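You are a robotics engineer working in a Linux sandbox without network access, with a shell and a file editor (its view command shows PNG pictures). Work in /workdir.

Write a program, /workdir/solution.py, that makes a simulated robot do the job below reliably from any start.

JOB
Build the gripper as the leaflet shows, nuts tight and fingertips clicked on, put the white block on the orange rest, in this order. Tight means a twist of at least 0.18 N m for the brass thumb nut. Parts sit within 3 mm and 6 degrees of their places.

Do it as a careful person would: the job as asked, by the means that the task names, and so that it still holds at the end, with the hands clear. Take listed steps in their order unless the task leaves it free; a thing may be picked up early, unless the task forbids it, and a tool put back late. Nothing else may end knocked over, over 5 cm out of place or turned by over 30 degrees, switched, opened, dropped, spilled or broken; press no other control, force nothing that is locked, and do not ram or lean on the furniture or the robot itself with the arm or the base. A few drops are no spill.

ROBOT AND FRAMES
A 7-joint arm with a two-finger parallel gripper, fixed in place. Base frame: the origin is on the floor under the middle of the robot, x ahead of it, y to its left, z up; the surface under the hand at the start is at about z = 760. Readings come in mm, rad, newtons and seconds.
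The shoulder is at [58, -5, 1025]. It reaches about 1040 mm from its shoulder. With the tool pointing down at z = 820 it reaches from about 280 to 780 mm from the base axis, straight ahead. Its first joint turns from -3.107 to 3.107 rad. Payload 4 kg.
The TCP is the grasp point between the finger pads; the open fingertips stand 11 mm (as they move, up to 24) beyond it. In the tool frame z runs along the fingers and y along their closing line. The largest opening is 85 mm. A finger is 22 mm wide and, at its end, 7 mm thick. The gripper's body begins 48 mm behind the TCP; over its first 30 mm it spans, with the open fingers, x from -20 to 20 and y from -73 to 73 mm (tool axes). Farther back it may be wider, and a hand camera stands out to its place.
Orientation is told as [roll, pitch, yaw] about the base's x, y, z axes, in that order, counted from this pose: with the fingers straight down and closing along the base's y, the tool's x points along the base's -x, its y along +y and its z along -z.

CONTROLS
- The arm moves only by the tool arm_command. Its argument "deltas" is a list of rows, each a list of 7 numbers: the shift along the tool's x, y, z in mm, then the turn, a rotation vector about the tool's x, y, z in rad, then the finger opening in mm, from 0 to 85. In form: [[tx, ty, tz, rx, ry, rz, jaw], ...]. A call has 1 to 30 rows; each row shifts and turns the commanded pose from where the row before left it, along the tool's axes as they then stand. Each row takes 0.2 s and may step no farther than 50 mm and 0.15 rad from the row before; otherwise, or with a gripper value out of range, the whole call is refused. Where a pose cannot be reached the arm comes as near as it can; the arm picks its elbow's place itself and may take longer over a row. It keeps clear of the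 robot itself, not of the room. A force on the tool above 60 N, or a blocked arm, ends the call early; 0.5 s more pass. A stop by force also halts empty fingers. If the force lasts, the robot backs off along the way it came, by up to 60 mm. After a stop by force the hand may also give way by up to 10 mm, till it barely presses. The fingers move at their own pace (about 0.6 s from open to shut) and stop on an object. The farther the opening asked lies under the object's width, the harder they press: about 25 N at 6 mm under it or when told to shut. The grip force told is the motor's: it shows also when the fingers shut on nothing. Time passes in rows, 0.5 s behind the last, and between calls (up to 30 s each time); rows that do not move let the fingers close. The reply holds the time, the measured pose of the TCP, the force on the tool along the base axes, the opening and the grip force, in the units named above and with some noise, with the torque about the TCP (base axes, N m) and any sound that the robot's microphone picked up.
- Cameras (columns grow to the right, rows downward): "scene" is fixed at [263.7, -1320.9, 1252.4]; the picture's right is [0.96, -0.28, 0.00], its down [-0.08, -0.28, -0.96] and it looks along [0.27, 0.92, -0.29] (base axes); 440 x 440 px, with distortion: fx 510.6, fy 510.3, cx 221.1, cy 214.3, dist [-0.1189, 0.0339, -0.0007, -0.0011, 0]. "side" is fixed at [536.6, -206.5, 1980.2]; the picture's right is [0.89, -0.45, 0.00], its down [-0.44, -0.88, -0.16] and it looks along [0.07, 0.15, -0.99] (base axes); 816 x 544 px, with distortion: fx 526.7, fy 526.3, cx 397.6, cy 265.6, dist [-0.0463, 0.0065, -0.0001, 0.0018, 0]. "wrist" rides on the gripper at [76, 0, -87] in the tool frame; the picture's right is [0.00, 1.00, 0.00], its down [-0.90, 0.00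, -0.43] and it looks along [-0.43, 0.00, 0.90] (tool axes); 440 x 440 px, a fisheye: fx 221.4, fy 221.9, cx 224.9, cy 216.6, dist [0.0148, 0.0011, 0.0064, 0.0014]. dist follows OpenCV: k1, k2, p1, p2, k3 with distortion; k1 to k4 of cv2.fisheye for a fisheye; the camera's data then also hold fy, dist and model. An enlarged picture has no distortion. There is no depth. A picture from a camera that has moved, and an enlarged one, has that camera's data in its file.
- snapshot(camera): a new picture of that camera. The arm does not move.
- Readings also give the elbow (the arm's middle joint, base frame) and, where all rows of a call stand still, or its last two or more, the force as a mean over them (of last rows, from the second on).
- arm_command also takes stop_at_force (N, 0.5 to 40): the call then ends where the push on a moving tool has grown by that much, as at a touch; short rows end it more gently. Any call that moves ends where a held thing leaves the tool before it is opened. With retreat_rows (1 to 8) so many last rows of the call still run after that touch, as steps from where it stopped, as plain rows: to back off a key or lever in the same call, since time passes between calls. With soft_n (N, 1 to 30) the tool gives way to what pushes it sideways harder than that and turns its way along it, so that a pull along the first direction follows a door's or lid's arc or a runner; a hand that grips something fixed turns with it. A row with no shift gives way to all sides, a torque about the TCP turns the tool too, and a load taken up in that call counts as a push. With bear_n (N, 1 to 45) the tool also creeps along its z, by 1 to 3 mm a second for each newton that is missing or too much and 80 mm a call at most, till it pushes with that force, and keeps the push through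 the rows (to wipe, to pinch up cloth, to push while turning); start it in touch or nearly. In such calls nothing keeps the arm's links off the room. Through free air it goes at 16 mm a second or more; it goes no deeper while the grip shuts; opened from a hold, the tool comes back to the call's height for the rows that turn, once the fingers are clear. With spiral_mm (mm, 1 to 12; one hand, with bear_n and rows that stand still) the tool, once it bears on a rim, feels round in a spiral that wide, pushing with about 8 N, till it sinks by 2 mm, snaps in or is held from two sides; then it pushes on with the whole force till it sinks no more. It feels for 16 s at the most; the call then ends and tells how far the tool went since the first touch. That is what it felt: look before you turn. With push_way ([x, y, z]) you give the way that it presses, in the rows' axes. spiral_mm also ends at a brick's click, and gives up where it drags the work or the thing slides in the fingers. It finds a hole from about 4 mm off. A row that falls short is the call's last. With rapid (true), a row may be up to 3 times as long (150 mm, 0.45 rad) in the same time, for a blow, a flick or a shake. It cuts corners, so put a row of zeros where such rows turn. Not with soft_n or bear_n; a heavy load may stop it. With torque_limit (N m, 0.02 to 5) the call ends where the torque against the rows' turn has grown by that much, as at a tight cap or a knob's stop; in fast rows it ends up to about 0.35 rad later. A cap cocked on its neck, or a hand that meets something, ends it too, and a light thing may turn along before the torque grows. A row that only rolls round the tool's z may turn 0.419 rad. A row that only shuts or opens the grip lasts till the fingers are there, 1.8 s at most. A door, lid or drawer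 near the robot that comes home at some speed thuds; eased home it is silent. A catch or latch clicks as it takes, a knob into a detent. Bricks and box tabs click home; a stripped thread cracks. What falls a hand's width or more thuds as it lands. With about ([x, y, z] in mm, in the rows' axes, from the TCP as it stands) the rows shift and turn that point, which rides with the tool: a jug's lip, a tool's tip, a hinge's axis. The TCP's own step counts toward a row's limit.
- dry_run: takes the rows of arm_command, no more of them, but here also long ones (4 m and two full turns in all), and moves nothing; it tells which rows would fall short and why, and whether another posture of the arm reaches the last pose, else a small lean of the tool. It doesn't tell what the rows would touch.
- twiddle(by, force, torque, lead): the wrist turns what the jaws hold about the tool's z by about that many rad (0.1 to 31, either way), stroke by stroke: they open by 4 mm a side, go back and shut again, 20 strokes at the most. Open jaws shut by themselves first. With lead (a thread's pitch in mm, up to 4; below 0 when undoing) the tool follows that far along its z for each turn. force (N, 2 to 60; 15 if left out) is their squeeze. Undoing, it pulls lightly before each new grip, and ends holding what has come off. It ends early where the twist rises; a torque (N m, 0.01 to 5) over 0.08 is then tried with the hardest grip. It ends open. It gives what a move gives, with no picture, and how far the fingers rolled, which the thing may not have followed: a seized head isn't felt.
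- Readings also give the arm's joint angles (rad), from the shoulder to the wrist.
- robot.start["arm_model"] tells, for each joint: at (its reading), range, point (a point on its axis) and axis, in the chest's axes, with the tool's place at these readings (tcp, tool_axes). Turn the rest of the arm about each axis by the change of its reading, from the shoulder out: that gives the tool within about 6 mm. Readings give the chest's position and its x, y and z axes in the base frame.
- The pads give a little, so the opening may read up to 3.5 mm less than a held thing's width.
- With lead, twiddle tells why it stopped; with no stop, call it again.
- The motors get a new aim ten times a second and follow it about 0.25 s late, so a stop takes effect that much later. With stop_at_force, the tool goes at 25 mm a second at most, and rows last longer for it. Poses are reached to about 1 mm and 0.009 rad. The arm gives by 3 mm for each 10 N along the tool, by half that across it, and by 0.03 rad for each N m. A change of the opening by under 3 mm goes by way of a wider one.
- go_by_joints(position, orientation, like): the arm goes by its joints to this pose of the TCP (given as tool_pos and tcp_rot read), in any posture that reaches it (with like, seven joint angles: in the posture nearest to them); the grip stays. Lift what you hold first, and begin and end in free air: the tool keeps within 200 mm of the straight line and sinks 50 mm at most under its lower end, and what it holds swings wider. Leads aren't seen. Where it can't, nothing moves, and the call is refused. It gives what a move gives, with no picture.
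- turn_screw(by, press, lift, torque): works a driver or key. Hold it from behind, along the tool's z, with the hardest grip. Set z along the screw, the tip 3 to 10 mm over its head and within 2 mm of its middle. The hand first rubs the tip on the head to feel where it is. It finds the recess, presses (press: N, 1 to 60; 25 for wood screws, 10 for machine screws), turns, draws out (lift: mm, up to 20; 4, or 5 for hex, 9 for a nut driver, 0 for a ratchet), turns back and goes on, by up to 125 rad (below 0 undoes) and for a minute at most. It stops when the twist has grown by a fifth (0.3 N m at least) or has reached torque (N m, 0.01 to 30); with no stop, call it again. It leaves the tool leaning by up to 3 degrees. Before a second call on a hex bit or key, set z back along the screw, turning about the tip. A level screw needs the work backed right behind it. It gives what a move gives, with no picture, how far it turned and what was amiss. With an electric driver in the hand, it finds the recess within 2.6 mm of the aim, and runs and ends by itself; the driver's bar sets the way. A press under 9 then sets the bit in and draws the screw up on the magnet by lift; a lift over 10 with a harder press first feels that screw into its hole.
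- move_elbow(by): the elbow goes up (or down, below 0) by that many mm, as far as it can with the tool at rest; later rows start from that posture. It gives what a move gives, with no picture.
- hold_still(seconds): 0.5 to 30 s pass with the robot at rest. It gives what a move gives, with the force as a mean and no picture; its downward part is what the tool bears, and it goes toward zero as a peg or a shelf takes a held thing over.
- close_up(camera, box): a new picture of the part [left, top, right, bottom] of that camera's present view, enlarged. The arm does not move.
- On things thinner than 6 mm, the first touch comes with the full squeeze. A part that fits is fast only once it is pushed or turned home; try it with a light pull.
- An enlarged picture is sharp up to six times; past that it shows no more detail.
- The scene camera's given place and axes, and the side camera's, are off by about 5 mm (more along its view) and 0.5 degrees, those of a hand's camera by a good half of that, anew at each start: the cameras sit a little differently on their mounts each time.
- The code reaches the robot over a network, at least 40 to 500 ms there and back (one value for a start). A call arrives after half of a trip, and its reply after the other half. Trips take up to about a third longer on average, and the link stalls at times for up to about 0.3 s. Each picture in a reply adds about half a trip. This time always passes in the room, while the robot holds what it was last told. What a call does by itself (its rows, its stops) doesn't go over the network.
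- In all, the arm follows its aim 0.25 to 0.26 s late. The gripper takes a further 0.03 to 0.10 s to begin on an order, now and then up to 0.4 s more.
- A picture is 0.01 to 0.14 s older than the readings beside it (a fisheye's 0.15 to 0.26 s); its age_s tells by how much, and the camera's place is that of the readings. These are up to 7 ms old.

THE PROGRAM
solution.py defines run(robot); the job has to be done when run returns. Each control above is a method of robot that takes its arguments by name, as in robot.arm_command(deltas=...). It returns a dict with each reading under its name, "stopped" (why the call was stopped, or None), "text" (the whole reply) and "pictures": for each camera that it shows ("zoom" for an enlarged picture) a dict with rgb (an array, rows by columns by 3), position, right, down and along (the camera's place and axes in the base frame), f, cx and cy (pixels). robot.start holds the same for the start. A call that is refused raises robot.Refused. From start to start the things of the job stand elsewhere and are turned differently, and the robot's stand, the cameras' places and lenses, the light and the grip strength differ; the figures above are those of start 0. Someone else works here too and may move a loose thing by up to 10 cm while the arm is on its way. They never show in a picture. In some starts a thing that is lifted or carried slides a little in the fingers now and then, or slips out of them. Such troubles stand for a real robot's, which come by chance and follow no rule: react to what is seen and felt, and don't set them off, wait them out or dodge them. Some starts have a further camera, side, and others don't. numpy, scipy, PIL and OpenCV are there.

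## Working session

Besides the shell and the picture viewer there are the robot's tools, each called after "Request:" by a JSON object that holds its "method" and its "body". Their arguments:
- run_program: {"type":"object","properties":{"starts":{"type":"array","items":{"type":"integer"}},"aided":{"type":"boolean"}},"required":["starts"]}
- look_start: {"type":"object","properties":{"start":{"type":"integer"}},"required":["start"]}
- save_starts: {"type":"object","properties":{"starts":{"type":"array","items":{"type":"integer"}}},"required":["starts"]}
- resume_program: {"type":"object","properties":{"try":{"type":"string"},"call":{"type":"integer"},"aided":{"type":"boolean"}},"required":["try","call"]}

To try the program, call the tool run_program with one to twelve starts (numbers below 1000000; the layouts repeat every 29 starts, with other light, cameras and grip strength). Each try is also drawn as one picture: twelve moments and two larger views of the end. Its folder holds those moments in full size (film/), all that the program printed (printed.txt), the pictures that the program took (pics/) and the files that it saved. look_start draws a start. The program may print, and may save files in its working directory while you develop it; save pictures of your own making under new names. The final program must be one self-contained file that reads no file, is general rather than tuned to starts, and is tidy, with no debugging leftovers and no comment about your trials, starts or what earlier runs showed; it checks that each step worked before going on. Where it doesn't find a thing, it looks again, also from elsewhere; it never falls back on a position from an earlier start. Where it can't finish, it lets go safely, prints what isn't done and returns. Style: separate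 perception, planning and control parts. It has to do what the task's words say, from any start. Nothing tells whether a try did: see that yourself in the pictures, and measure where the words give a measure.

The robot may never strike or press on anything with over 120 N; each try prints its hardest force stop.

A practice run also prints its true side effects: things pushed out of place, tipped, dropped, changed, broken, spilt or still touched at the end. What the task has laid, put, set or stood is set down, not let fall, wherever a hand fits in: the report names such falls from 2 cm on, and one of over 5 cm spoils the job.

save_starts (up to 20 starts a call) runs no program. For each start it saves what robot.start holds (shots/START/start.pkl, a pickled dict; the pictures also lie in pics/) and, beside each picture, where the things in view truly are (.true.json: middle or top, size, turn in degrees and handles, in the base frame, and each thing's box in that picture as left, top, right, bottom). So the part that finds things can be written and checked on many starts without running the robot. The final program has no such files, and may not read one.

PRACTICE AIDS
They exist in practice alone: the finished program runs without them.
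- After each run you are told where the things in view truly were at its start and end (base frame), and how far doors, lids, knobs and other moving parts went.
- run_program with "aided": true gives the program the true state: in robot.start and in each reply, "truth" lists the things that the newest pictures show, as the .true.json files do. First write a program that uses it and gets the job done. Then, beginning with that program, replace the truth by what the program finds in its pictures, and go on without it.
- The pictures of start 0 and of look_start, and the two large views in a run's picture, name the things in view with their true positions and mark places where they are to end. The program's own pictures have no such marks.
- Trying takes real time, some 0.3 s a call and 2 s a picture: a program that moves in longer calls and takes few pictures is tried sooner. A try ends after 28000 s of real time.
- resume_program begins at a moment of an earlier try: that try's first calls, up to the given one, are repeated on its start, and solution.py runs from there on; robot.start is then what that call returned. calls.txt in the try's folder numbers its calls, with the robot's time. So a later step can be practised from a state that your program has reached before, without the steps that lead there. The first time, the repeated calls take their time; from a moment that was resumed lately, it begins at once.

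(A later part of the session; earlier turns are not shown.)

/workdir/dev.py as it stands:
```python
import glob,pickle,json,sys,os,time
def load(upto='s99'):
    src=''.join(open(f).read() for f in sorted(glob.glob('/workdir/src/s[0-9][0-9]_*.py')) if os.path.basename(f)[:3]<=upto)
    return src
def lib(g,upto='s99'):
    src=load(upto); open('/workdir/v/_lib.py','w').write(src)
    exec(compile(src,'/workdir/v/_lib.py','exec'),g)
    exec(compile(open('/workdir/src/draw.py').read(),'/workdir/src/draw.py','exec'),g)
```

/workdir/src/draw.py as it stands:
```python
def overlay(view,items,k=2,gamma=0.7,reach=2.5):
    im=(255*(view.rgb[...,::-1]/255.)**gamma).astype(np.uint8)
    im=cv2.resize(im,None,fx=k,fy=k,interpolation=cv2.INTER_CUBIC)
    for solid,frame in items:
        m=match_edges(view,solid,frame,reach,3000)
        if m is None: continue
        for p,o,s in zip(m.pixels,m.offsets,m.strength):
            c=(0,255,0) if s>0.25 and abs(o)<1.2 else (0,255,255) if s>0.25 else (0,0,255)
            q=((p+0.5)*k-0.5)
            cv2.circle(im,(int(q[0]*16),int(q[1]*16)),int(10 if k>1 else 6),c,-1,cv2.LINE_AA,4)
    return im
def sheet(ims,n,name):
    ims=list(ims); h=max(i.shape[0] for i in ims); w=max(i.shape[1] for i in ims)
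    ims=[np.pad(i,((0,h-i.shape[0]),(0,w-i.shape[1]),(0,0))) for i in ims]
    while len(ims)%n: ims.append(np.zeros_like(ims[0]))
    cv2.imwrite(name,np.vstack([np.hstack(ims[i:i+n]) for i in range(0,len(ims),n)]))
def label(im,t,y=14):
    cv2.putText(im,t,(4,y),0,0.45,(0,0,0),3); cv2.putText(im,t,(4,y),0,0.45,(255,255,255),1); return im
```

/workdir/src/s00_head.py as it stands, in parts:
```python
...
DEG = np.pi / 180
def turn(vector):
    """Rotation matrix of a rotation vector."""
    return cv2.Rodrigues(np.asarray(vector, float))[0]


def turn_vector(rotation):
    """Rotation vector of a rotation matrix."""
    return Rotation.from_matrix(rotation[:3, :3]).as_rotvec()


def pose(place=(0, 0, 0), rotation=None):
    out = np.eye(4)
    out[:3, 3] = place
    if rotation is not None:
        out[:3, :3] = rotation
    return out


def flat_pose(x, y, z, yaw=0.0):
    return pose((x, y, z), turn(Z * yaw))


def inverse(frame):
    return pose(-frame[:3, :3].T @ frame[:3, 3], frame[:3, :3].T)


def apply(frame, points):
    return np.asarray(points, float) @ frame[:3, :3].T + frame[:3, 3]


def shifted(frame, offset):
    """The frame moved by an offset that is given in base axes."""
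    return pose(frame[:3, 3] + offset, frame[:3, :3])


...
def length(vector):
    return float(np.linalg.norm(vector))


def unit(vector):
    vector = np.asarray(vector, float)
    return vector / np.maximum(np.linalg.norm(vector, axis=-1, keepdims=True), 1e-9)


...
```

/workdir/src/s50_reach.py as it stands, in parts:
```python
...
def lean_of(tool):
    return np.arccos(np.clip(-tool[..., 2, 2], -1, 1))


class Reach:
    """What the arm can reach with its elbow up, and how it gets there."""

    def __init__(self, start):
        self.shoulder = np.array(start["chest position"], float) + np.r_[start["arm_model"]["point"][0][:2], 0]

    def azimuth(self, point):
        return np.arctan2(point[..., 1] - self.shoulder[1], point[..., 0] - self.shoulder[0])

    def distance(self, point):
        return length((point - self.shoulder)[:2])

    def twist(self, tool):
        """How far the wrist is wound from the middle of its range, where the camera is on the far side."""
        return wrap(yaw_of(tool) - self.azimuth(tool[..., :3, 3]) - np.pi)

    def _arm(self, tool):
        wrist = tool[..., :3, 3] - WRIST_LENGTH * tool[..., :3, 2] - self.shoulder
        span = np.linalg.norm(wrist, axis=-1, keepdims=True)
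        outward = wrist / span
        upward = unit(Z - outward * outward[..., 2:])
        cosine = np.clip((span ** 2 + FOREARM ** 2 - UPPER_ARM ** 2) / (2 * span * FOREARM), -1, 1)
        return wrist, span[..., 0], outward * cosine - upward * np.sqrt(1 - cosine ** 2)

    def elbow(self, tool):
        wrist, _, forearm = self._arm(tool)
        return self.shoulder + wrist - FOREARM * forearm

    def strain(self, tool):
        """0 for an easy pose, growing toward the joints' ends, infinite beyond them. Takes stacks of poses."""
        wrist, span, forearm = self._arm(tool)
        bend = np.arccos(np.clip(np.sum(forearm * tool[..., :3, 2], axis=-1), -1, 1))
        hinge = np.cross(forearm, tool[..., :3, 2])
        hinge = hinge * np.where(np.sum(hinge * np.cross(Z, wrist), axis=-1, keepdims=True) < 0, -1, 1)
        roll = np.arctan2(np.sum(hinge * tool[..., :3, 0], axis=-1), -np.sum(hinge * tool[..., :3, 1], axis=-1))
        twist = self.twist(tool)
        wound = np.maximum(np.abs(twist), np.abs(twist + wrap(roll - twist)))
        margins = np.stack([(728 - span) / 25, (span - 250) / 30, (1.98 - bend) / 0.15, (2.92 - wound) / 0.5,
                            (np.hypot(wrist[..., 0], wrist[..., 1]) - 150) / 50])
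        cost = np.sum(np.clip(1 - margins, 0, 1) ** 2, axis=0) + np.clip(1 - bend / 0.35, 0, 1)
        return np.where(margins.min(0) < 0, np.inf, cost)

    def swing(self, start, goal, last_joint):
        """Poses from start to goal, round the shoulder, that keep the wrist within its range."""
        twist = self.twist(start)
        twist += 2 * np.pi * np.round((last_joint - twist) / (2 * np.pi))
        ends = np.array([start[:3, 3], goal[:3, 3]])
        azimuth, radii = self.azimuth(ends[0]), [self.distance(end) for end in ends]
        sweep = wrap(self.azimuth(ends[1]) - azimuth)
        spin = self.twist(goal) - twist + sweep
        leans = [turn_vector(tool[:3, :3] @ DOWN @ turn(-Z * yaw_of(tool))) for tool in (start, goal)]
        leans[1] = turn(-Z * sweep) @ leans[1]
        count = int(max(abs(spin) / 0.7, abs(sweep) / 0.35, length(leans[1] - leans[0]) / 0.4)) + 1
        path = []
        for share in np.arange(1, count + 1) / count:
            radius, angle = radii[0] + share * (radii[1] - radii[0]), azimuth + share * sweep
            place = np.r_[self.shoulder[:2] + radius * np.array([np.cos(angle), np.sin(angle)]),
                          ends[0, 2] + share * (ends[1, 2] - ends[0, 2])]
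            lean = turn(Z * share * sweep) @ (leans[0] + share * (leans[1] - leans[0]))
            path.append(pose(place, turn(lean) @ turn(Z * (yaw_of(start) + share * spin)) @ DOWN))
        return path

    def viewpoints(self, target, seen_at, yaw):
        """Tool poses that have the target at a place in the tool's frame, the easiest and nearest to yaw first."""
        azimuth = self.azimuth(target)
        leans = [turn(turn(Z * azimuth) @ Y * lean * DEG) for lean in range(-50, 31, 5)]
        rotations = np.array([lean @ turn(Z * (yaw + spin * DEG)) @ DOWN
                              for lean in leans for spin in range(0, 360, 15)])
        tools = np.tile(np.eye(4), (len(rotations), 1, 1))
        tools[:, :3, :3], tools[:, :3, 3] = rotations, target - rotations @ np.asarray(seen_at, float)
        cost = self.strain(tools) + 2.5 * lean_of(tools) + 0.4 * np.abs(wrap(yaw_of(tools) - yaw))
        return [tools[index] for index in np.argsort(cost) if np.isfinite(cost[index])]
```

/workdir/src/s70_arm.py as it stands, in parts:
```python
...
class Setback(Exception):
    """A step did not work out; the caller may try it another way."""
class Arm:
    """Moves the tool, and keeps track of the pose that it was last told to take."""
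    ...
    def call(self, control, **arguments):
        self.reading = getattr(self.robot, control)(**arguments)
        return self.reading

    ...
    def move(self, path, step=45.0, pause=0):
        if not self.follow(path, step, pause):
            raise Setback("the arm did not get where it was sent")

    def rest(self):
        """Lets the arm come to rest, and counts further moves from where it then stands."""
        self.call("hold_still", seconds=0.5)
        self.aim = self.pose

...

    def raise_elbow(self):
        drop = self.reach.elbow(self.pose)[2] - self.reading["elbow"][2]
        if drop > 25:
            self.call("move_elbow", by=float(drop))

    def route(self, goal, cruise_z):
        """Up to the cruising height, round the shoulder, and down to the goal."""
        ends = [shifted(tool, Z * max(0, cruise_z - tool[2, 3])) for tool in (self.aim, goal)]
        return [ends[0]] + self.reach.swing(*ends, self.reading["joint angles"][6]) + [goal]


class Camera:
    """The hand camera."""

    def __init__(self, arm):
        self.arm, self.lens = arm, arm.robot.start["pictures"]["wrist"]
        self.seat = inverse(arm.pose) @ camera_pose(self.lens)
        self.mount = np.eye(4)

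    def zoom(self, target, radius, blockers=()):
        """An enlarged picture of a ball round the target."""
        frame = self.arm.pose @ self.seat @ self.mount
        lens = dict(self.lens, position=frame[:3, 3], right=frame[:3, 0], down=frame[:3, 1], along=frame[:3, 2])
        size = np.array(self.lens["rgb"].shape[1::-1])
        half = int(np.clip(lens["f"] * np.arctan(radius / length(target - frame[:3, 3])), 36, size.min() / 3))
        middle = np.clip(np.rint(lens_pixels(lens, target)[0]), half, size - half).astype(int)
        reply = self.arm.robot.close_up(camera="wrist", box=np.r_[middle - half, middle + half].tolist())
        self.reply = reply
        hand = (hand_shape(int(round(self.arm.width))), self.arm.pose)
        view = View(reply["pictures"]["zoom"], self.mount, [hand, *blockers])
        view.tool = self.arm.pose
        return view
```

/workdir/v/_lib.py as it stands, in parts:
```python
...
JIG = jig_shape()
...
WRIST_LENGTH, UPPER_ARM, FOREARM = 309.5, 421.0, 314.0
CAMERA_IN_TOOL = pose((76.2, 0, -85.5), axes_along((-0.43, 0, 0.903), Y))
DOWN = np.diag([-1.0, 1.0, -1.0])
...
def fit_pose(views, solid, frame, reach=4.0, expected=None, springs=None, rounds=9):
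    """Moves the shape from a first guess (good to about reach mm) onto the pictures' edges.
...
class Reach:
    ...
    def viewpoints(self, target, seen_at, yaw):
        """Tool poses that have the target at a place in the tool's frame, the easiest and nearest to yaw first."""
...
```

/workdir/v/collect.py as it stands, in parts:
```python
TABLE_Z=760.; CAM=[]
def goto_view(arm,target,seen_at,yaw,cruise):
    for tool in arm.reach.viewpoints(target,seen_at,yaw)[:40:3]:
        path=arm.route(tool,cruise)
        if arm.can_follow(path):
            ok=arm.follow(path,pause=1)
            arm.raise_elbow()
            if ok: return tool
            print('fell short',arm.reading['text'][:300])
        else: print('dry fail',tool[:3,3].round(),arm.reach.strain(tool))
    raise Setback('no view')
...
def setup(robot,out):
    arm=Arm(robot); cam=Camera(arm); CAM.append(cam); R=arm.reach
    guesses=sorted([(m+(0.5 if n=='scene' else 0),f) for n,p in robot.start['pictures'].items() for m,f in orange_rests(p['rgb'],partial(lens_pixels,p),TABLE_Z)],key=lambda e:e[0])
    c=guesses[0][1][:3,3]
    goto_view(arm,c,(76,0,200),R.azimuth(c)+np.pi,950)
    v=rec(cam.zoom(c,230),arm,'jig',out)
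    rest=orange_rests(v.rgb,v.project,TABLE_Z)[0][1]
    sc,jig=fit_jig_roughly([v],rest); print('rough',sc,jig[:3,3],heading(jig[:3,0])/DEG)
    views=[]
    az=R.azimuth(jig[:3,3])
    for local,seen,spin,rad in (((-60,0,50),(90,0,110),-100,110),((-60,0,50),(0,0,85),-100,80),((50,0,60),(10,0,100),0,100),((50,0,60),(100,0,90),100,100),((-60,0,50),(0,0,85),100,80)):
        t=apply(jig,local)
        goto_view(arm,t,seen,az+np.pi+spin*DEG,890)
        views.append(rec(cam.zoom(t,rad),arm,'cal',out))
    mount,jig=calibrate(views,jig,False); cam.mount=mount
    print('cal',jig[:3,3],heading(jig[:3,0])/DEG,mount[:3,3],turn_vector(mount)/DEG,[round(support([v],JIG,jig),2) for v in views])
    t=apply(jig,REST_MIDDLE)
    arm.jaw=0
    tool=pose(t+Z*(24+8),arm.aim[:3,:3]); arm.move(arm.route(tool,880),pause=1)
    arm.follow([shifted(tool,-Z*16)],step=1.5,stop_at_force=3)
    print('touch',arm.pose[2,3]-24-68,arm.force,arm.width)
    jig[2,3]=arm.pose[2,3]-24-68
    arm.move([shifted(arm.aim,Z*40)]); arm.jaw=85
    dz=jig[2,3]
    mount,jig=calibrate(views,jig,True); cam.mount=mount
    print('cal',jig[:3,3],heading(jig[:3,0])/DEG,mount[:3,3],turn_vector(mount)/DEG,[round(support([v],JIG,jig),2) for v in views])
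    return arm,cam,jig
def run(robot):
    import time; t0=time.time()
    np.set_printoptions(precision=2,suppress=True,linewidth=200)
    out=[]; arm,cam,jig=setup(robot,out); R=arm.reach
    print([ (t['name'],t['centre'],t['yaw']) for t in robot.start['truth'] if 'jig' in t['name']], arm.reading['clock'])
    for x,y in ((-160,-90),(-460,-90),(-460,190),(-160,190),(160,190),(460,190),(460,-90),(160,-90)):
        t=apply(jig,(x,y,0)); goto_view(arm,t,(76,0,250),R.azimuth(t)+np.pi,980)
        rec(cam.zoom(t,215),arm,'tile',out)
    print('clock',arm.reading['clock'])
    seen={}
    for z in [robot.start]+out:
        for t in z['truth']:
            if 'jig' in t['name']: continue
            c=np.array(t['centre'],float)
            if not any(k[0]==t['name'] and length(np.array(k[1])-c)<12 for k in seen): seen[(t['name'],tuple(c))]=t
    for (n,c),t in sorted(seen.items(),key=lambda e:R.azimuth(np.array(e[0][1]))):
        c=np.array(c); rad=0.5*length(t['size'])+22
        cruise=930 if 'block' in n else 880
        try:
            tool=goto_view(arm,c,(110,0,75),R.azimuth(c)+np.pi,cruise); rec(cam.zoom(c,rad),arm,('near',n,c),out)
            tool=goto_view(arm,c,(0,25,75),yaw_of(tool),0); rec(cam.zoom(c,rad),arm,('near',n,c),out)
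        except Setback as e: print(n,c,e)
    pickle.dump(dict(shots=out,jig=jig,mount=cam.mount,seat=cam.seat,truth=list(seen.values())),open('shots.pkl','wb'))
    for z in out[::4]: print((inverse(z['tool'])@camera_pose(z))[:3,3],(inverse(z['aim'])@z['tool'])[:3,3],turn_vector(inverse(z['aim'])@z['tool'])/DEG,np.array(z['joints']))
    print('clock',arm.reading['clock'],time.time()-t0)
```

```bash
cd /workdir && python - <<'E'
s=open('src/s50_reach.py').read()
a=s.index('class Reach:'); b=s.index('    def viewpoints')
s=s[:a]+'''class Reach:
    """What the arm can reach with its elbow straight up."""

    def __init__(self, start):
        self.shoulder = np.array(start["chest position"], float) + np.r_[start["arm_model"]["point"][0][:2], 0]

    def azimuth(self, point):
        return np.arctan2(point[..., 1] - self.shoulder[1], point[..., 0] - self.shoulder[0])

    def distance(self, point):
        return length((point - self.shoulder)[:2])

    def easy_yaw(self, point):
        """The tool's yaw that leaves the last joint in the middle of its range."""
        return self.azimuth(point) + np.pi

    def _wrist(self, tool):
        return tool[..., :3, 3] - WRIST_LENGTH * tool[..., :3, 2] - self.shoulder

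    def joints(self, tool):
        """Approximate joint angles for a tool pose, or for a stack of them."""
        wrist = self._wrist(tool)
        span, azimuth = np.linalg.norm(wrist, axis=-1), np.arctan2(wrist[..., 1], wrist[..., 0])
        elbow = np.arccos(np.clip((span ** 2 - UPPER_ARM ** 2 - FOREARM ** 2) / (2 * UPPER_ARM * FOREARM), -1, 1))
        upper = (np.arccos(wrist[..., 2] / span)
                 - np.arctan2(FOREARM * np.sin(elbow), UPPER_ARM + FOREARM * np.cos(elbow)))
        left = unit(np.cross(Z, wrist))
        forearm = np.cross(left, Z) * np.sin(upper + elbow)[..., None] + Z * np.cos(upper + elbow)[..., None]
        hinge = np.cross(forearm, tool[..., :3, 2]) + 0.02 * left
        side = np.where(dot(hinge, left) < 0, -1, 1)
        hinge = hinge * side[..., None]
        return np.stack([azimuth, upper, 0 * span, elbow,
                         np.arctan2(dot(hinge, np.cross(left, forearm)), dot(hinge, left)),
                         side * np.arccos(np.clip(dot(forearm, tool[..., :3, 2]), -1, 1)),
                         np.arctan2(dot(hinge, tool[..., :3, 0]), -dot(hinge, tool[..., :3, 1]))], axis=-1)

    def tool(self, joints):
        """The tool's pose for given joint angles."""
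        frame = pose(self.shoulder)
        chain = ((Z, 0), (Y, UPPER_ARM), (-Z, 0), (Y, FOREARM), (-Z, 0), (Y, WRIST_LENGTH), (-Z, 0))
        for angle, (axis, link) in zip(joints, chain):
            frame = frame @ pose(rotation=turn(axis * angle)) @ pose(Z * link)
        return frame @ flat_pose(0, 0, 0, np.pi)

    def strain(self, tool):
        """0 for an easy pose, growing toward the joints' ends, infinite beyond them. Takes stacks of poses."""
        wrist, joints = self._wrist(tool), np.abs(self.joints(tool))
        span = np.linalg.norm(wrist, axis=-1)
        margins = np.stack([(728 - span) / 25, (span - 250) / 30, (1.98 - joints[..., 5]) / 0.15,
                            (2.92 - joints[..., 6]) / 0.5, (np.hypot(wrist[..., 0], wrist[..., 1]) - 150) / 50])
        cost = np.sum(np.clip(1 - margins, 0, 1) ** 2, axis=0) + np.clip(1 - joints[..., 5] / 0.35, 0, 1)
        return np.where(margins.min(0) < 0, np.inf, cost)

    def sweep(self, joints, goal):
        """The tool's poses on the way to a goal when all joints turn evenly."""
        return np.array([self.tool(between) for between in np.linspace(joints, self.joints(goal), 25)])

'''+s[b:]
open('src/s50_reach.py','w').write(s)
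s=open('src/s00_head.py').read()
s=s.replace('''def unit(vector):''','''def dot(a, b):
    return np.sum(a * b, axis=-1)


def unit(vector):''')
open('src/s00_head.py','w').write(s)
E
cat > v/t3.py <<'E'
import dev,pickle,json,glob; dev.lib(globals())
np.set_printoptions(precision=2,suppress=True,linewidth=200)
st=pickle.load(open(f'shots/0/start.pkl','rb')); R=Reach(st)
print(R.tool(st['joint angles']))
rng=np.random.default_rng(0)
for i in range(5):
    T=pose((rng.uniform(300,600),rng.uniform(-300,300),900),turn(rng.normal(size=3)*0.3)@turn(Z*rng.uniform(-3,3))@DOWN)
    j=R.joints(T); E=inverse(T)@R.tool(j); print(j,E[:3,3],turn_vector(E))
for z in (860,1000):
  for a,b in (((300,0),(770,0)),((300,0),(520,0)),((520,0),(770,0)),((400,-400),(500,300))):
    A,B=[pose((*p,z),turn(Z*R.easy_yaw(np.array(p)))@DOWN) for p in (a,b)]
    s=R.sweep(R.joints(A),B); print(z,a,b,s[:,2,3].min(),s[:,2,3].max(),lean_of(s).max())
E
./py v/t3.py
```

```text
[[  -1.      0.     -0.    378.82]
 [   0.      1.      0.   -240.17]
 [   0.      0.     -1.   1124.3 ]
 [   0.      0.      0.      1.  ]]
[-0.43  0.55  0.    1.63 -0.19  1.07 -0.3 ] [ 0.34  1.12 -0.  ] [-0.  0.  0.]
[ 0.59  0.41  0.    1.99  0.64  0.69 -1.12] [-3.35 -1.61 -0.02] [ 0.01 -0.01 -0.  ]
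[-0.35  0.57  0.    1.69  0.5   0.63 -3.08] [-0.18  2.97 -0.01] [-0.01 -0.   -0.  ]
[-0.1   0.54  0.    1.73  0.04  1.28 -2.38] [-0.17  0.18 -0.  ] [-0. -0. -0.]
[ 0.01  0.33  0.    2.08  0.48  0.52 -2.78] [-0.99  2.67 -0.01] [-0.01 -0.   -0.  ]
860 (300, 0) (770, 0) 859.9999999999998 882.0619847234707 2.1073424255447017e-08
860 (300, 0) (520, 0) 860.0 864.4600760181236 1.4901161193847656e-08
860 (520, 0) (770, 0) 859.9999999999998 866.480905942484 2.1073424255447017e-08
860 (400, -400) (500, 300) 860.0 860.0036774065188 2.1073424255447017e-08
1000 (300, 0) (770, 0) 988.835903030784 1066.923472410377 1.4901161193847656e-08
1000 (300, 0) (520, 0) 1000.0 1012.9516721720952 2.1073424255447017e-08
1000 (520, 0) (770, 0) 988.835903030784 1018.010652760637 2.580956827951785e-08
1000 (400, -400) (500, 300) 1000.0 1000.0141072753831 1.4901161193847656e-08
```

```bash
cd /workdir && python - <<'E'
s=open('src/s70_arm.py').read()
a=s.index('    def raise_elbow'); b=s.index('class Camera')
s=s[:a]+'''    def swing_to(self, goal):
        """Goes through free air by the joints, into the posture with the elbow up."""
        angles = Rotation.from_matrix(goal[:3, :3] @ DOWN).as_euler("xyz")
        try:
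            reply = self.call("go_by_joints", position=goal[:3, 3].tolist(), orientation=angles.tolist(),
                              like=self.reach.joints(goal).tolist())
        except self.robot.Refused as refusal:
            raise Setback(f"the arm cannot go there ({refusal})") from refusal
        self.aim = goal
        if reply["stopped"]:
            self.rest()
            raise Setback("the arm was stopped on its way")


'''+s[b:]
open('src/s70_arm.py','w').write(s)
s=open('v/collect.py').read()
a=s.index('def goto_view'); b=s.index('def rec')
s=s[:a]+'''def go(arm,tool,cruise):
    def up(t):
        t=shifted(t,Z*max(0,cruise-t[2,3]))
        while not np.isfinite(arm.reach.strain(t)) and arm.reach.distance(t[:3,3])>600: t=shifted(t,-5*unit(np.r_[(t[:3,3]-arm.reach.shoulder)[:2],0]))
        return t
    if arm.aim[2,3]<cruise-2: arm.move([up(arm.aim)])
    c0=arm.reading['clock']; j0=np.array(arm.reading['joint angles'])
    g=up(tool); arm.swing_to(g)
    e=inverse(g)@arm.pose
    print('swing %.1f s'%(arm.reading['clock']-c0),'dj %.2f'%np.abs(j0-arm.reading['joint angles']).max(),np.array(arm.reading['joint angles'])-arm.reach.joints(g),e[:3,3],turn_vector(e)/DEG)
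    if length(g[:3,3]-tool[:3,3])>0.5: arm.move([tool],pause=1)
    else: arm.call('hold_still',seconds=0.5)
def goto_view(arm,target,seen_at,yaw,cruise):
    for tool in arm.reach.viewpoints(target,seen_at,yaw)[:40:3]:
        try: go(arm,tool,cruise); return tool
        except Setback as e: print('fail',e,tool[:3,3].round(),arm.reach.strain(tool))
    raise Setback('no view')
'''+s[b:]
s=s.replace("arm.move(arm.route(tool,880),pause=1)","go(arm,tool,880)").replace("length(t['size'])","length(t.get('size',(117,24,16)))")
open('v/collect.py','w').write(s)
E
./mk v/collect.py
```

```text
955 solution.py
```

Request:
{"method": "run_program", "body": {"starts": [16], "aided": true}}

```text
start 16: the program ran to its end; ended at 207 s after 151 calls; force stops 0; side effects: none; picture: runs/012_start16/film.png
truly, at the start (base frame, mm): gripper jig middle [465.0, 137.0, 802.0], turned -91.0 degrees; gripper servo middle [517.0, 511.0, 793.0], turned -134.0 degrees; gear arm middle [417.0, 420.0, 780.0], turned -157.0 degrees; finger link middle [477.0, 322.0, 780.0], turned 166.0 degrees; gripper finger middle [315.0, -17.0, 768.0], turned 92.0 degrees; nylon spacer middle [453.0, -109.0, 780.0], turned -92.0 degrees; gear arm middle [324.0, 526.0, 780.0], turned 103.0 degrees; finger link middle [393.0, 541.0, 780.0], turned -97.0 degrees; gripper finger middle [522.0, -222.0, 778.0], turned 161.0 degrees; nylon spacer middle [409.0, -102.0, 780.0], turned 100.0 degrees; gear cover middle [496.0, -388.0, 764.0], turned 25.0 degrees; fingertip middle [388.0, -337.0, 771.0], turned -153.0 degrees; brass thumb nut middle [543.0, 367.0, 773.0], turned 88.0 degrees; fingertip middle [301.0, -228.0, 769.0], turned -73.0 degrees; brass thumb nut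 middle [309.0, 387.0, 769.0], turned -23.0 degrees; white block middle [811.0, 264.0, 883.0]
truly, at the end (base frame, mm): gripper jig middle [465.0, 137.0, 802.0], turned -91.0 degrees; gripper servo middle [517.0, 511.0, 793.0], turned -134.0 degrees; gear arm middle [417.0, 420.0, 780.0], turned -157.0 degrees; finger link middle [477.0, 322.0, 780.0], turned 166.0 degrees; gripper finger middle [315.0, -17.0, 768.0], turned 92.0 degrees; gear arm middle [324.0, 526.0, 780.0], turned 103.0 degrees; finger link middle [393.0, 541.0, 780.0], turned -97.0 degrees; gripper finger middle [522.0, -222.0, 778.0], turned 161.0 degrees; nylon spacer middle [409.0, -102.0, 780.0], turned 100.0 degrees; gear cover middle [496.0, -388.0, 764.0], turned 25.0 degrees; fingertip middle [388.0, -337.0, 771.0], turned -153.0 degrees; brass thumb nut middle [543.0, 367.0, 773.0], turned 88.0 degrees; fingertip middle [301.0, -228.0, 769.0], turned -73.0 degrees; brass thumb nut middle [309.0, 387.0, 769.0], turned -23.0 degrees; white block middle [811.0, 264.0, 883.0]; orange rest top [463.0, 55.0, 828.0], turned -91.0 degrees
23 0.02]
swing 2.3 s dj 0.48 [-0.01 -0.   -0.01  0.    0.01 -0.   -0.  ] [-0.3   0.28  0.7 ] [0.06 0.   0.02]
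swing 2.7 s dj 0.75 [-0.03 -0.   -0.04  0.    0.02 -0.01 -0.01] [0.32 0.32 0.2 ] [0.11 0.17 0.01]
swing 2.0 s dj 0.40 [-0.   -0.    0.    0.   -0.   -0.    0.01] [-0.11  0.28  0.2 ] [0.11 0.06 0.01]
swing 1.4 s dj 0.21 [-0.01  0.   -0.01 -0.    0.01  0.   -0.01] [ 0.09 -0.05  0.7 ] [-0.29 -0.11 -0.08]
swing 2.7 s dj 0.67 [-0.   -0.   -0.    0.    0.01 -0.    0.  ] [-0.4  0.4  0.8] [-0.17  0.   -0.08]
swing 3.9 s dj 1.21 [-0.01 -0.   -0.01  0.    0.01 -0.   -0.01] [-0.07 -0.42  0.2 ] [-0.17  0.11 -0.18]
swing 2.0 s dj 0.42 [-0.01  0.   -0.01 -0.    0.02  0.   -0.01] [ 0.26 -0.02  0.4 ] [-0.29  0.   -0.18]
swing 2.6 s dj 0.71 [-0.04 -0.   -0.05  0.    0.02 -0.   -0.02] [-0.46  0.19 -0.4 ] [ 0.    0.17 -0.14]
swing 2.0 s dj 0.36 [ 0.   -0.    0.01  0.   -0.01  0.    0.01] [-0.42 -0.42  0.1 ] [ 0.    0.   -0.14]
swing 1.6 s dj 0.24 [-0. -0.  0.  0. -0. -0.  0.] [0.08 0.36 0.2 ] [-0.    0.11  0.09]
swing 2.3 s dj 0.52 [-0. -0.  0.  0. -0. -0.  0.] [0.37 0.23 0.5 ] [-0.    0.11  0.09]
swing 2.6 s dj 0.70 [-0.03 -0.   -0.04  0.    0.03 -0.   -0.02] [-0.19 -0.65  0.1 ] [0.11 0.17 0.18]
swing 2.2 s dj 0.45 [-0.01 -0.   -0.01  0.    0.01 -0.   -0.01] [-0.21  0.05  0.9 ] [0.11 0.   0.18]
[ 76.67   0.53 -85.23] [-0.34 -0.1   0.1 ] [-0.   -0.17 -0.2 ] [ 0.19  0.08  0.07  1.84 -0.01  1.23  0.02]
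[ 76.04   0.16 -85.65] [-0.52 -0.05  0.04] [-0.11  0.11 -0.03] [-0.04  0.48 -0.06  1.7   0.03  0.97  2.05]
[ 75.95   0.64 -85.24] [ 0.07 -1.2  -0.2 ] [ 0.06 -0.1  -0.23] [ 0.78  0.85  0.02  0.79 -0.02  1.24  0.01]
[ 76.67  -0.   -85.5 ] [0.15 0.13 0.  ] [ 0.    0.   -0.21] [-0.81  0.18  0.01  1.78 -0.    1.18  0.01]
[ 76.58  -0.07 -85.75] [ 0.45 -0.96  0.16] [ 0.   -0.1   0.01] [-0.75  0.24  0.01  2.38 -0.    0.61  0.01]
[ 76.76   0.07 -85.33] [-0.29 -0.5   0.4 ] [ 0.   -0.17  0.16] [-0.45  0.48  0.01  1.94 -0.01  0.73  0.  ]
[ 76.82   0.27 -85.55] [ 0.41 -0.04  0.4 ] [-0.11 -0.11  0.19] [-0.26  0.3   0.01  2.25 -0.01  0.59  0.01]
[ 76.73   0.43 -85.38] [ 0.47 -0.06  0.27] [ 0.    0.21 -0.02] [ 0.34  0.93  0.02  0.69 -0.01  1.42  0.01]
[ 76.8    0.19 -85.47] [-0.09 -0.12  0.6 ] [0.11 0.17 0.01] [ 0.63  0.5  -0.04  1.89  0.02  0.75 -0.02]
[ 76.12   0.51 -85.4 ] [-0.36  0.47  0.2 ] [-0.17  0.   -0.18] [ 0.85  0.54 -0.01  1.81  0.02  0.79 -0.01]
[ 76.05   0.5  -85.15] [-0.23 -0.15  0.1 ] [-0.    0.11  0.09] [1.02 0.69 0.   1.5  0.   0.94 0.  ]
clock 206.7 149.3085060119629
```

```bash
cd /workdir; cut -c1-200 $(ls -d runs/* | tail -1)/printed.txt
```

```text
swing 8.3 s dj 2.44 [ 0.06 -0.    0.07  0.   -0.01  0.    0.02] [-0.35 -0.    0.4 ] [-0.   -0.17 -0.2 ]
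rough 0.683523897072339 [464.94 138.51 760.24] -91.45638241989676
swing 8.4 s dj 2.03 [ 0.03  0.    0.05 -0.   -0.03  0.01  0.03] [ 0.14 -0.23  0.14] [-0.17  0.11 -0.17]
swing 1.6 s dj 0.19 [ 0.02  0.    0.03 -0.   -0.02  0.01  0.03] [-0.07 -0.25 -0.26] [-0.11  0.   -0.34]
swing 6.7 s dj 1.96 [-0.02 -0.   -0.02  0.    0.01 -0.   -0.  ] [0.15 0.14 0.04] [0.11 0.11 0.01]
swing 6.6 s dj 1.94 [-0.05  0.   -0.06 -0.    0.03  0.   -0.02] [-0.57  0.04 -0.06] [-0.11  0.11 -0.03]
swing 2.4 s dj 0.46 [-0.04 -0.   -0.05  0.    0.03  0.   -0.02] [ 0.13 -0.   -0.26] [-0.11  0.11 -0.03]
cal [465.05 137.21 759.65] -91.34817245654376 [ 0.87 -1.51 -0.74] [-0.11  0.04 -0.08] [np.float64(0.65), np.float64(0.63), np.float64(0.64), np.float64(0.68), np.float64(0.61)]
swing 3.0 s dj 0.33 [-0.05 -0.   -0.06 -0.    0.03  0.   -0.02] [-0.43 -0.73 -0.3 ] [-0.17  0.23  0.09]
touch 760.0 [ 0.5 -0.1  0.4] 0.1
cal [465.05 137.23 760.  ] -91.35203840229728 [ 0.85 -1.3  -1.03] [-0.1   0.04 -0.07] [np.float64(0.67), np.float64(0.63), np.float64(0.67), np.float64(0.68), np.float64(0.61)]
[('gripper jig', [465.0, 137.0, 802.0], -91.0)] 49.3
swing 6.3 s dj 1.93 [-0.07  0.   -0.08 -0.    0.02  0.   -0.01] [ 0.25 -0.48 -0.39] [ 0.    0.11 -0.27]
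swing 3.4 s dj 0.96 [-0.02  0.   -0.03 -0.    0.02  0.   -0.01] [-0.51  0.03 -0.08] [ 0.29 -0.11  0.06]
swing 2.7 s dj 0.30 [ 0.01 -0.    0.02  0.   -0.02  0.    0.01] [-0.43 -1.33 -0.54] [ 0.06 -0.1  -0.23]
swing 2.6 s dj 0.31 [ 0.01  0.    0.03 -0.   -0.02  0.    0.02] [ 0.66 -0.44  0.08] [-0.17  0.   -0.22]
swing 2.2 s dj 0.51 [ 0.   -0.    0.    0.01 -0.   -0.01  0.01] [-0.42 -0.41 -0.23] [ 0.    0.29 -0.13]
swing 2.4 s dj 0.46 [ 0.   -0.    0.01  0.01 -0.01 -0.    0.  ] [-0.97 -0.03 -0.13] [-0.11 -0.    0.24]
swing 3.9 s dj 0.87 [ 0.01 -0.    0.01 -0.   -0.    0.    0.01] [0.22 0.2  0.1 ] [ 0.    0.   -0.21]
swing 3.1 s dj 0.71 [-0.03 -0.   -0.02 -0.    0.    0.    0.  ] [-0.16  0.   -0.29] [-0.23 -0.    0.1 ]
clock 87.0
swing 2.8 s dj 0.69 [ 0.01  0.    0.03 -0.   -0.02  0.01  0.02] [ 0.25 -0.09  0.5 ] [ 0.23 -0.17  0.1 ]
swing 2.0 s dj 0.37 [ 0.01  0.    0.01 -0.   -0.01  0.01  0.01] [ 0.51 -0.46 -0.3 ] [-0.11 -0.11  0.05]
swing 2.5 s dj 0.67 [ 0.01 -0.01  0.01  0.   -0.   -0.    0.  ] [-0.64 -0.21  0.16] [0.02 0.3  0.29]
swing 1.5 s dj 0.22 [ 0.01  0.    0.01 -0.01 -0.01  0.01  0.02] [0.62 0.19 0.1 ] [ 0.   -0.29  0.01]
swing 2.0 s dj 0.46 [ 0.02  0.    0.03 -0.   -0.02  0.    0.02] [ 0.21 -0.03  0.9 ] [-0.06 -0.17  0.14]
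swing 2.2 s dj 0.45 [ 0.01  0.    0.02 -0.   -0.02  0.01  0.01] [0.16 0.36 0.5 ] [-0.06 -0.17  0.14]
swing 2.5 s dj 0.69 [ 0.    0.    0.01 -0.   -0.    0.01  0.  ] [ 0.78 -0.12 -0.1 ] [ 0.   -0.11  0.16]
swing 2.0 s dj 0.40 [ 0.01  0.    0.02 -0.01 -0.01  0.01  0.01] [0.35 0.09 0.9 ] [ 0.   -0.29  0.28]
swing 3.0 s dj 0.83 [-0.05 -0.   -0.04 -0.    0.01  0.   -0.01] [-0.05  0.57  0.  ] [-0.11  0.11  0.03]
swing 1.9 s dj 0.33 [ 0.    0.    0.01 -0.   -0.    0.    0.01] [ 0.4  -0.02  1.  ] [-0.11 -0.11  0.03]
swing 1.3 s dj 0.20 [ 0.01 -0.    0.01  0.   -0.    0.    0.  ] [-0.44 -0.11 -0.3 ] [0.   0.   0.19]
swing 1.8 s dj 0.34 [ 0.01  0.    0.02 -0.   -0.01  0.01  0.01] [ 0.11 -0.45  0.4 ] [-0.11 -0.23  0.19]
swing 6.0 s dj 1.78 [-0.06 -0.   -0.06  0.    0.02 -0.   -0.02] [0.11 0.53 0.1 ] [-0.23 -0.12  0.24]
swing 2.3 s dj 0.47 [-0.03  0.   -0.02 -0.    0.01  0.   -0.01] [0.21 0.66 0.36] [-0.01  0.1   0.17]
swing 4.7 s dj 1.52 [ 0.   -0.01  0.02  0.01 -0.01 -0.01  0.01] [-0.45 -0.08 -0.11] [ 0.    0.21 -0.02]
swing 1.7 s dj 0.23 [ 0.    0.    0.02 -0.   -0.02  0.01  0.01] [-0.29 -0.15  0.62] [-0.03 -0.18  0.08]
swing 3.4 s dj 0.96 [-0.01 -0.   -0.02  0.    0.01 -0.   -0.  ] [-0.06  0.38 -0.6 ] [0.11 0.23 0.02]
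swing 2.3 s dj 0.48 [-0.01 -0.   -0.01  0.    0.01 -0.   -0.  ] [-0.3   0.28  0.7 ] [0.06 0.   0.02]
swing 2.7 s dj 0.75 [-0.03 -0.   -0.04  0.    0.02 -0.01 -0.01] [0.32 0.32 0.2 ] [0.11 0.17 0.01]
swing 2.0 s dj 0.40 [-0.   -0.    0.    0.   -0.   -0.    0.01] [-0.11  0.28  0.2 ] [0.11 0.06 0.01]
swing 1.4 s dj 0.21 [-0.01  0.   -0.01 -0.    0.01  0.   -0.01] [ 0.09 -0.05  0.7 ] [-0.29 -0.11 -0.08]
swing 2.7 s dj 0.67 [-0.   -0.   -0.    0.    0.01 -0.    0.  ] [-0.4  0.4  0.8] [-0.17  0.   -0.08]
swing 3.9 s dj 1.21 [-0.01 -0.   -0.01  0.    0.01 -0.   -0.01] [-0.07 -0.42  0.2 ] [-0.17  0.11 -0.18]
swing 2.0 s dj 0.42 [-0.01  0.   -0.01 -0.    0.02  0.   -0.01] [ 0.26 -0.02  0.4 ] [-0.29  0.   -0.18]
swing 2.6 s dj 0.71 [-0.04 -0.   -0.05  0.    0.02 -0.   -0.02] [-0.46  0.19 -0.4 ] [ 0.    0.17 -0.14]
swing 2.0 s dj 0.36 [ 0.   -0.    0.01  0.   -0.01  0.    0.01] [-0.42 -0.42  0.1 ] [ 0.    0.   -0.14]
swing 1.6 s dj 0.24 [-0. -0.  0.  0. -0. -0.  0.] [0.08 0.36 0.2 ] [-0.    0.11  0.09]
swing 2.3 s dj 0.52 [-0. -0.  0.  0. -0. -0.  0.] [0.37 0.23 0.5 ] [-0.    0.11  0.09]
swing 2.6 s dj 0.70 [-0.03 -0.   -0.04  0.    0.03 -0.   -0.02] [-0.19 -0.65  0.1 ] [0.11 0.17 0.18]
swing 2.2 s dj 0.45 [-0.01 -0.   -0.01  0.    0.01 -0.   -0.01] [-0.21  0.05  0.9 ] [0.11 0.   0.18]
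[ 76.67   0.53 -85.23] [-0.34 -0.1   0.1 ] [-0.   -0.17 -0.2 ] [ 0.19  0.08  0.07  1.84 -0.01  1.23  0.02]
[ 76.04   0.16 -85.65] [-0.52 -0.05  0.04] [-0.11  0.11 -0.03] [-0.04  0.48 -0.06  1.7   0.03  0.97  2.05]
[ 75.95   0.64 -85.24] [ 0.07 -1.2  -0.2 ] [ 0.06 -0.1  -0.23] [ 0.78  0.85  0.02  0.79 -0.02  1.24  0.01]
[ 76.67  -0.   -85.5 ] [0.15 0.13 0.  ] [ 0.    0.   -0.21] [-0.81  0.18  0.01  1.78 -0.    1.18  0.01]
[ 76.58  -0.07 -85.75] [ 0.45 -0.96  0.16] [ 0.   -0.1   0.01] [-0.75  0.24  0.01  2.38 -0.    0.61  0.01]
[ 76.76   0.07 -85.33] [-0.29 -0.5   0.4 ] [ 0.   -0.17  0.16] [-0.45  0.48  0.01  1.94 -0.01  0.73  0.  ]
[ 76.82   0.27 -85.55] [ 0.41 -0.04  0.4 ] [-0.11 -0.11  0.19] [-0.26  0.3   0.01  2.25 -0.01  0.59  0.01]
[ 76.73   0.43 -85.38] [ 0.47 -0.06  0.27] [ 0.    0.21 -0.02] [ 0.34  0.93  0.02  0.69 -0.01  1.42  0.01]
[ 76.8    0.19 -85.47] [-0.09 -0.12  0.6 ] [0.11 0.17 0.01] [ 0.63  0.5  -0.04  1.89  0.02  0.75 -0.02]
[ 76.12   0.51 -85.4 ] [-0.36  0.47  0.2 ] [-0.17  0.   -0.18] [ 0.85  0.54 -0.01  1.81  0.02  0.79 -0.01]
[ 76.05   0.5  -85.15] [-0.23 -0.15  0.1 ] [-0.    0.11  0.09] [1.02 0.69 0.   1.5  0.   0.94 0.  ]
clock 206.7 149.3085060119629
```

```bash
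cd /workdir && cat > v/x1.py <<'E'
def run(robot):
    np.set_printoptions(precision=2,suppress=True,linewidth=200)
    D=pickle.load(open('/workdir/runs/012_start16/shots.pkl','rb'))
    arm=Arm(robot); cam=Camera(arm); cam.mount=D['mount']; jig=D['jig']; R=arm.reach
    t=apply(jig,(-60,0,50)); tool=R.viewpoints(t,(0,0,75),R.easy_yaw(t)+0.5)[0]
    arm.swing_to(tool)
    def show(tag):
        v=cam.zoom(t,60)
        f=fit_pose([v],JIG,jig,1.5,springs=np.diag([0,0,1e5,1e9,1e9,0]))
        b=inverse(tool)
        print('%-8s'%tag,'aim',(b@arm.aim)[:3,3],'read',(b@arm.pose)[:3,3],turn_vector(b@arm.pose)/DEG,'told',(b@v.told@inverse(CAMERA_IN_TOOL))[:3,3],turn_vector(b@v.told@inverse(CAMERA_IN_TOOL))/DEG,'jigshift',b[:3,:3]@(apply(f,(-60,0,50))-t))
    for i in range(3):
        show('hold'); arm.call('hold_still',seconds=0.5)
    for d in ((1,0,0),(0.3,0,0),(-0.3,0,0),(-1,0,0),(0,1,0),(0,0.3,0),(0,-0.3,0),(0,-1,0),(0,0,5),(0,0,-5),(10,0,0),(-10,0,0),(0,10,0),(0,-10,0),(0,0,-20),(0,0,20)):
        arm.move([arm.aim@pose(d)],pause=1); show(str(d))
E
./mk v/x1.py
```

```text
896 solution.py
```

Request:
{"method": "run_program", "body": {"starts": [16], "aided": true}}

```text
start 16: the program ran to its end; ended at 33 s after 39 calls; force stops 0; side effects: none; picture: runs/013_start16/film.png
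truly, at the start (base frame, mm): gripper jig middle [465.0, 137.0, 802.0], turned -91.0 degrees; gripper servo middle [517.0, 511.0, 793.0], turned -134.0 degrees; gear arm middle [417.0, 420.0, 780.0], turned -157.0 degrees; finger link middle [477.0, 322.0, 780.0], turned 166.0 degrees; gripper finger middle [315.0, -17.0, 768.0], turned 92.0 degrees; nylon spacer middle [453.0, -109.0, 780.0], turned -92.0 degrees; gear arm middle [324.0, 526.0, 780.0], turned 103.0 degrees; finger link middle [393.0, 541.0, 780.0], turned -97.0 degrees; gripper finger middle [522.0, -222.0, 778.0], turned 161.0 degrees; nylon spacer middle [409.0, -102.0, 780.0], turned 100.0 degrees; gear cover middle [496.0, -388.0, 764.0], turned 25.0 degrees; fingertip middle [388.0, -337.0, 771.0], turned -153.0 degrees; brass thumb nut middle [543.0, 367.0, 773.0], turned 88.0 degrees; fingertip middle [301.0, -228.0, 769.0], turned -73.0 degrees; brass thumb nut middle [309.0, 387.0, 769.0], turned -23.0 degrees; white block middle [811.0, 264.0, 883.0]
truly, at the end (base frame, mm): gripper jig middle [465.0, 137.0, 802.0], turned -91.0 degrees; gripper servo middle [517.0, 511.0, 793.0], turned -134.0 degrees; gear arm middle [417.0, 420.0, 780.0], turned -157.0 degrees; finger link middle [477.0, 322.0, 780.0], turned 166.0 degrees; gripper finger middle [315.0, -17.0, 768.0], turned 92.0 degrees; nylon spacer middle [453.0, -109.0, 780.0], turned -92.0 degrees; gear arm middle [324.0, 526.0, 780.0], turned 103.0 degrees; finger link middle [393.0, 541.0, 780.0], turned -97.0 degrees; gripper finger middle [522.0, -222.0, 778.0], turned 161.0 degrees; nylon spacer middle [409.0, -102.0, 780.0], turned 100.0 degrees; gear cover middle [496.0, -388.0, 764.0], turned 25.0 degrees; fingertip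 middle [388.0, -337.0, 771.0], turned -153.0 degrees; brass thumb nut middle [543.0, 367.0, 773.0], turned 88.0 degrees; fingertip middle [301.0, -228.0, 769.0], turned -73.0 degrees; brass thumb nut middle [309.0, 387.0, 769.0], turned -23.0 degrees; white block middle [811.0, 264.0, 883.0]
[ 0.02  0.07 -0.05] jigshift [-0.02  0.43  0.  ]
hold     aim [0. 0. 0.] read [ 0.17 -0.09  0.1 ] [ 0.    0.11 -0.04] told [0.13 0.55 0.2 ] [ 0.02  0.07 -0.05] jigshift [-0.01  0.42  0.  ]
(1, 0, 0) aim [1. 0. 0.] read [0.83 0.67 0.  ] [ 0.    0.11 -0.04] told [0.96 0.84 0.11] [ 0.02  0.08 -0.06] jigshift [-0.08  0.25  0.  ]
(0.3, 0, 0) aim [1.3 0.  0. ] read [0.83 0.67 0.  ] [ 0.    0.11 -0.04] told [0.97 0.84 0.02] [ 0.02  0.09 -0.07] jigshift [-0.02  0.29 -0.  ]
(-0.3, 0, 0) aim [1. 0. 0.] read [0.83 0.67 0.  ] [ 0.    0.11 -0.04] told [0.97 0.84 0.02] [ 0.02  0.09 -0.07] jigshift [-0.03  0.3  -0.  ]
(-1, 0, 0) aim [0. 0. 0.] read [-0.03 -0.19  0.  ] [ 0.    0.11 -0.04] told [0.25 0.22 0.09] [ 0.02  0.07 -0.06] jigshift [0.14 0.17 0.  ]
(0, 1, 0) aim [0. 1. 0.] read [-0.36  0.9   0.  ] [ 0.    0.11 -0.04] told [-0.59  0.95 -0.01] [ 0.02  0.07 -0.06] jigshift [-0.24  0.06 -0.  ]
(0, 0.3, 0) aim [0.  1.3 0. ] read [ 0.38  1.24 -0.1 ] [ 0.    0.11 -0.04] told [0.48 1.59 0.06] [ 0.02  0.05 -0.03] jigshift [-0.11  0.17  0.  ]
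(0, -0.3, 0) aim [0. 1. 0.] read [ 0.38  1.24 -0.2 ] [ 0.    0.11 -0.04] told [ 0.49  1.6  -0.03] [ 0.02  0.05 -0.03] jigshift [-0.12  0.19  0.  ]
(0, -1, 0) aim [0. 0. 0.] read [ 0.13 -0.31  0.1 ] [ 0.    0.11 -0.04] told [-0.09  0.24  0.11] [ 0.    0.08 -0.05] jigshift [-0.23  0.31  0.  ]
(0, 0, 5) aim [0. 0. 5.] read [0.42 0.1  4.7 ] [ 0.    0.11 -0.04] told [0.27 0.44 4.88] [ 0.    0.06 -0.04] jigshift [-0.2   0.19  0.  ]
(0, 0, -5) aim [0. 0. 0.] read [ 0.27 -0.28 -0.1 ] [ 0.    0.11 -0.04] told [0.   0.44 0.19] [-0.    0.07 -0.07] jigshift [-0.14  0.39  0.  ]
(10, 0, 0) aim [10.  0.  0.] read [10.33  0.04  0.  ] [ 0.    0.11 -0.04] told [10.35  0.15 -0.03] [ 0.01  0.05 -0.06] jigshift [-0.1  -0.14  0.  ]
(-10, 0, 0) aim [0. 0. 0.] read [ 0.56  0.12 -0.2 ] [-0.11  0.23 -0.04] told [ 0.3   0.46 -0.19] [ 0.01  0.08 -0.06] jigshift [-0.19  0.15  0.  ]
(0, 10, 0) aim [ 0. 10.  0.] read [-0.23  9.53  0.1 ] [ 0.    0.11 -0.04] told [-0.29  9.81  0.09] [ 0.02  0.07 -0.06] jigshift [-0.16 -0.03  0.  ]
(0, -10, 0) aim [0. 0. 0.] read [-0.19 -0.07  0.4 ] [-0.11  0.11 -0.04] told [-0.32  0.65  0.29] [-0.01  0.07 -0.04] jigshift [-0.13  0.41  0.  ]
(0, 0, -20) aim [  0.   0. -20.] read [ -0.49   0.02 -19.7 ] [-0.11  0.23 -0.04] told [ -0.18   0.6  -19.75] [-0.01  0.11 -0.05] jigshift [0.14 0.18 0.  ]
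(0, 0, 20) aim [0. 0. 0.] read [-0.24  0.2   0.2 ] [ 0.    0.11 -0.04] told [-0.38  0.74  0.36] [ 0.03  0.05 -0.05] jigshift [-0.08  0.28  0.  ]
```

```bash
cd /workdir; cut -c1-200 $(ls -d runs/* | tail -1)/printed.txt
```

```text
hold     aim [0. 0. 0.] read [-0.19 -0.07  0.2 ] [ 0.    0.11 -0.04] told [-0.18  0.56  0.2 ] [ 0.03  0.07 -0.  ] jigshift [-0.23  0.42  0.  ]
hold     aim [0. 0. 0.] read [ 0.17 -0.09  0.2 ] [ 0.    0.11 -0.04] told [0.13 0.55 0.2 ] [ 0.02  0.07 -0.05] jigshift [-0.02  0.43  0.  ]
hold     aim [0. 0. 0.] read [ 0.17 -0.09  0.1 ] [ 0.    0.11 -0.04] told [0.13 0.55 0.2 ] [ 0.02  0.07 -0.05] jigshift [-0.01  0.42  0.  ]
(1, 0, 0) aim [1. 0. 0.] read [0.83 0.67 0.  ] [ 0.    0.11 -0.04] told [0.96 0.84 0.11] [ 0.02  0.08 -0.06] jigshift [-0.08  0.25  0.  ]
(0.3, 0, 0) aim [1.3 0.  0. ] read [0.83 0.67 0.  ] [ 0.    0.11 -0.04] told [0.97 0.84 0.02] [ 0.02  0.09 -0.07] jigshift [-0.02  0.29 -0.  ]
(-0.3, 0, 0) aim [1. 0. 0.] read [0.83 0.67 0.  ] [ 0.    0.11 -0.04] told [0.97 0.84 0.02] [ 0.02  0.09 -0.07] jigshift [-0.03  0.3  -0.  ]
(-1, 0, 0) aim [0. 0. 0.] read [-0.03 -0.19  0.  ] [ 0.    0.11 -0.04] told [0.25 0.22 0.09] [ 0.02  0.07 -0.06] jigshift [0.14 0.17 0.  ]
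(0, 1, 0) aim [0. 1. 0.] read [-0.36  0.9   0.  ] [ 0.    0.11 -0.04] told [-0.59  0.95 -0.01] [ 0.02  0.07 -0.06] jigshift [-0.24  0.06 -0.  ]
(0, 0.3, 0) aim [0.  1.3 0. ] read [ 0.38  1.24 -0.1 ] [ 0.    0.11 -0.04] told [0.48 1.59 0.06] [ 0.02  0.05 -0.03] jigshift [-0.11  0.17  0.  ]
(0, -0.3, 0) aim [0. 1. 0.] read [ 0.38  1.24 -0.2 ] [ 0.    0.11 -0.04] told [ 0.49  1.6  -0.03] [ 0.02  0.05 -0.03] jigshift [-0.12  0.19  0.  ]
(0, -1, 0) aim [0. 0. 0.] read [ 0.13 -0.31  0.1 ] [ 0.    0.11 -0.04] told [-0.09  0.24  0.11] [ 0.    0.08 -0.05] jigshift [-0.23  0.31  0.  ]
(0, 0, 5) aim [0. 0. 5.] read [0.42 0.1  4.7 ] [ 0.    0.11 -0.04] told [0.27 0.44 4.88] [ 0.    0.06 -0.04] jigshift [-0.2   0.19  0.  ]
(0, 0, -5) aim [0. 0. 0.] read [ 0.27 -0.28 -0.1 ] [ 0.    0.11 -0.04] told [0.   0.44 0.19] [-0.    0.07 -0.07] jigshift [-0.14  0.39  0.  ]
(10, 0, 0) aim [10.  0.  0.] read [10.33  0.04  0.  ] [ 0.    0.11 -0.04] told [10.35  0.15 -0.03] [ 0.01  0.05 -0.06] jigshift [-0.1  -0.14  0.  ]
(-10, 0, 0) aim [0. 0. 0.] read [ 0.56  0.12 -0.2 ] [-0.11  0.23 -0.04] told [ 0.3   0.46 -0.19] [ 0.01  0.08 -0.06] jigshift [-0.19  0.15  0.  ]
(0, 10, 0) aim [ 0. 10.  0.] read [-0.23  9.53  0.1 ] [ 0.    0.11 -0.04] told [-0.29  9.81  0.09] [ 0.02  0.07 -0.06] jigshift [-0.16 -0.03  0.  ]
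(0, -10, 0) aim [0. 0. 0.] read [-0.19 -0.07  0.4 ] [-0.11  0.11 -0.04] told [-0.32  0.65  0.29] [-0.01  0.07 -0.04] jigshift [-0.13  0.41  0.  ]
(0, 0, -20) aim [  0.   0. -20.] read [ -0.49   0.02 -19.7 ] [-0.11  0.23 -0.04] told [ -0.18   0.6  -19.75] [-0.01  0.11 -0.05] jigshift [0.14 0.18 0.  ]
(0, 0, 20) aim [0. 0. 0.] read [-0.24  0.2   0.2 ] [ 0.    0.11 -0.04] told [-0.38  0.74  0.36] [ 0.03  0.05 -0.05] jigshift [-0.08  0.28  0.  ]
```

```bash
cd /workdir
python - <<'E'
s=open('v/collect.py').read()
s="LOG=open('log.txt','w')\ndef print(*a): LOG.write(' '.join(map(str,a))+'\\n'); LOG.flush()\n"+s
open('v/collect.py','w').write(s)
E
./mk v/collect.py
```

```text
957 solution.py
```

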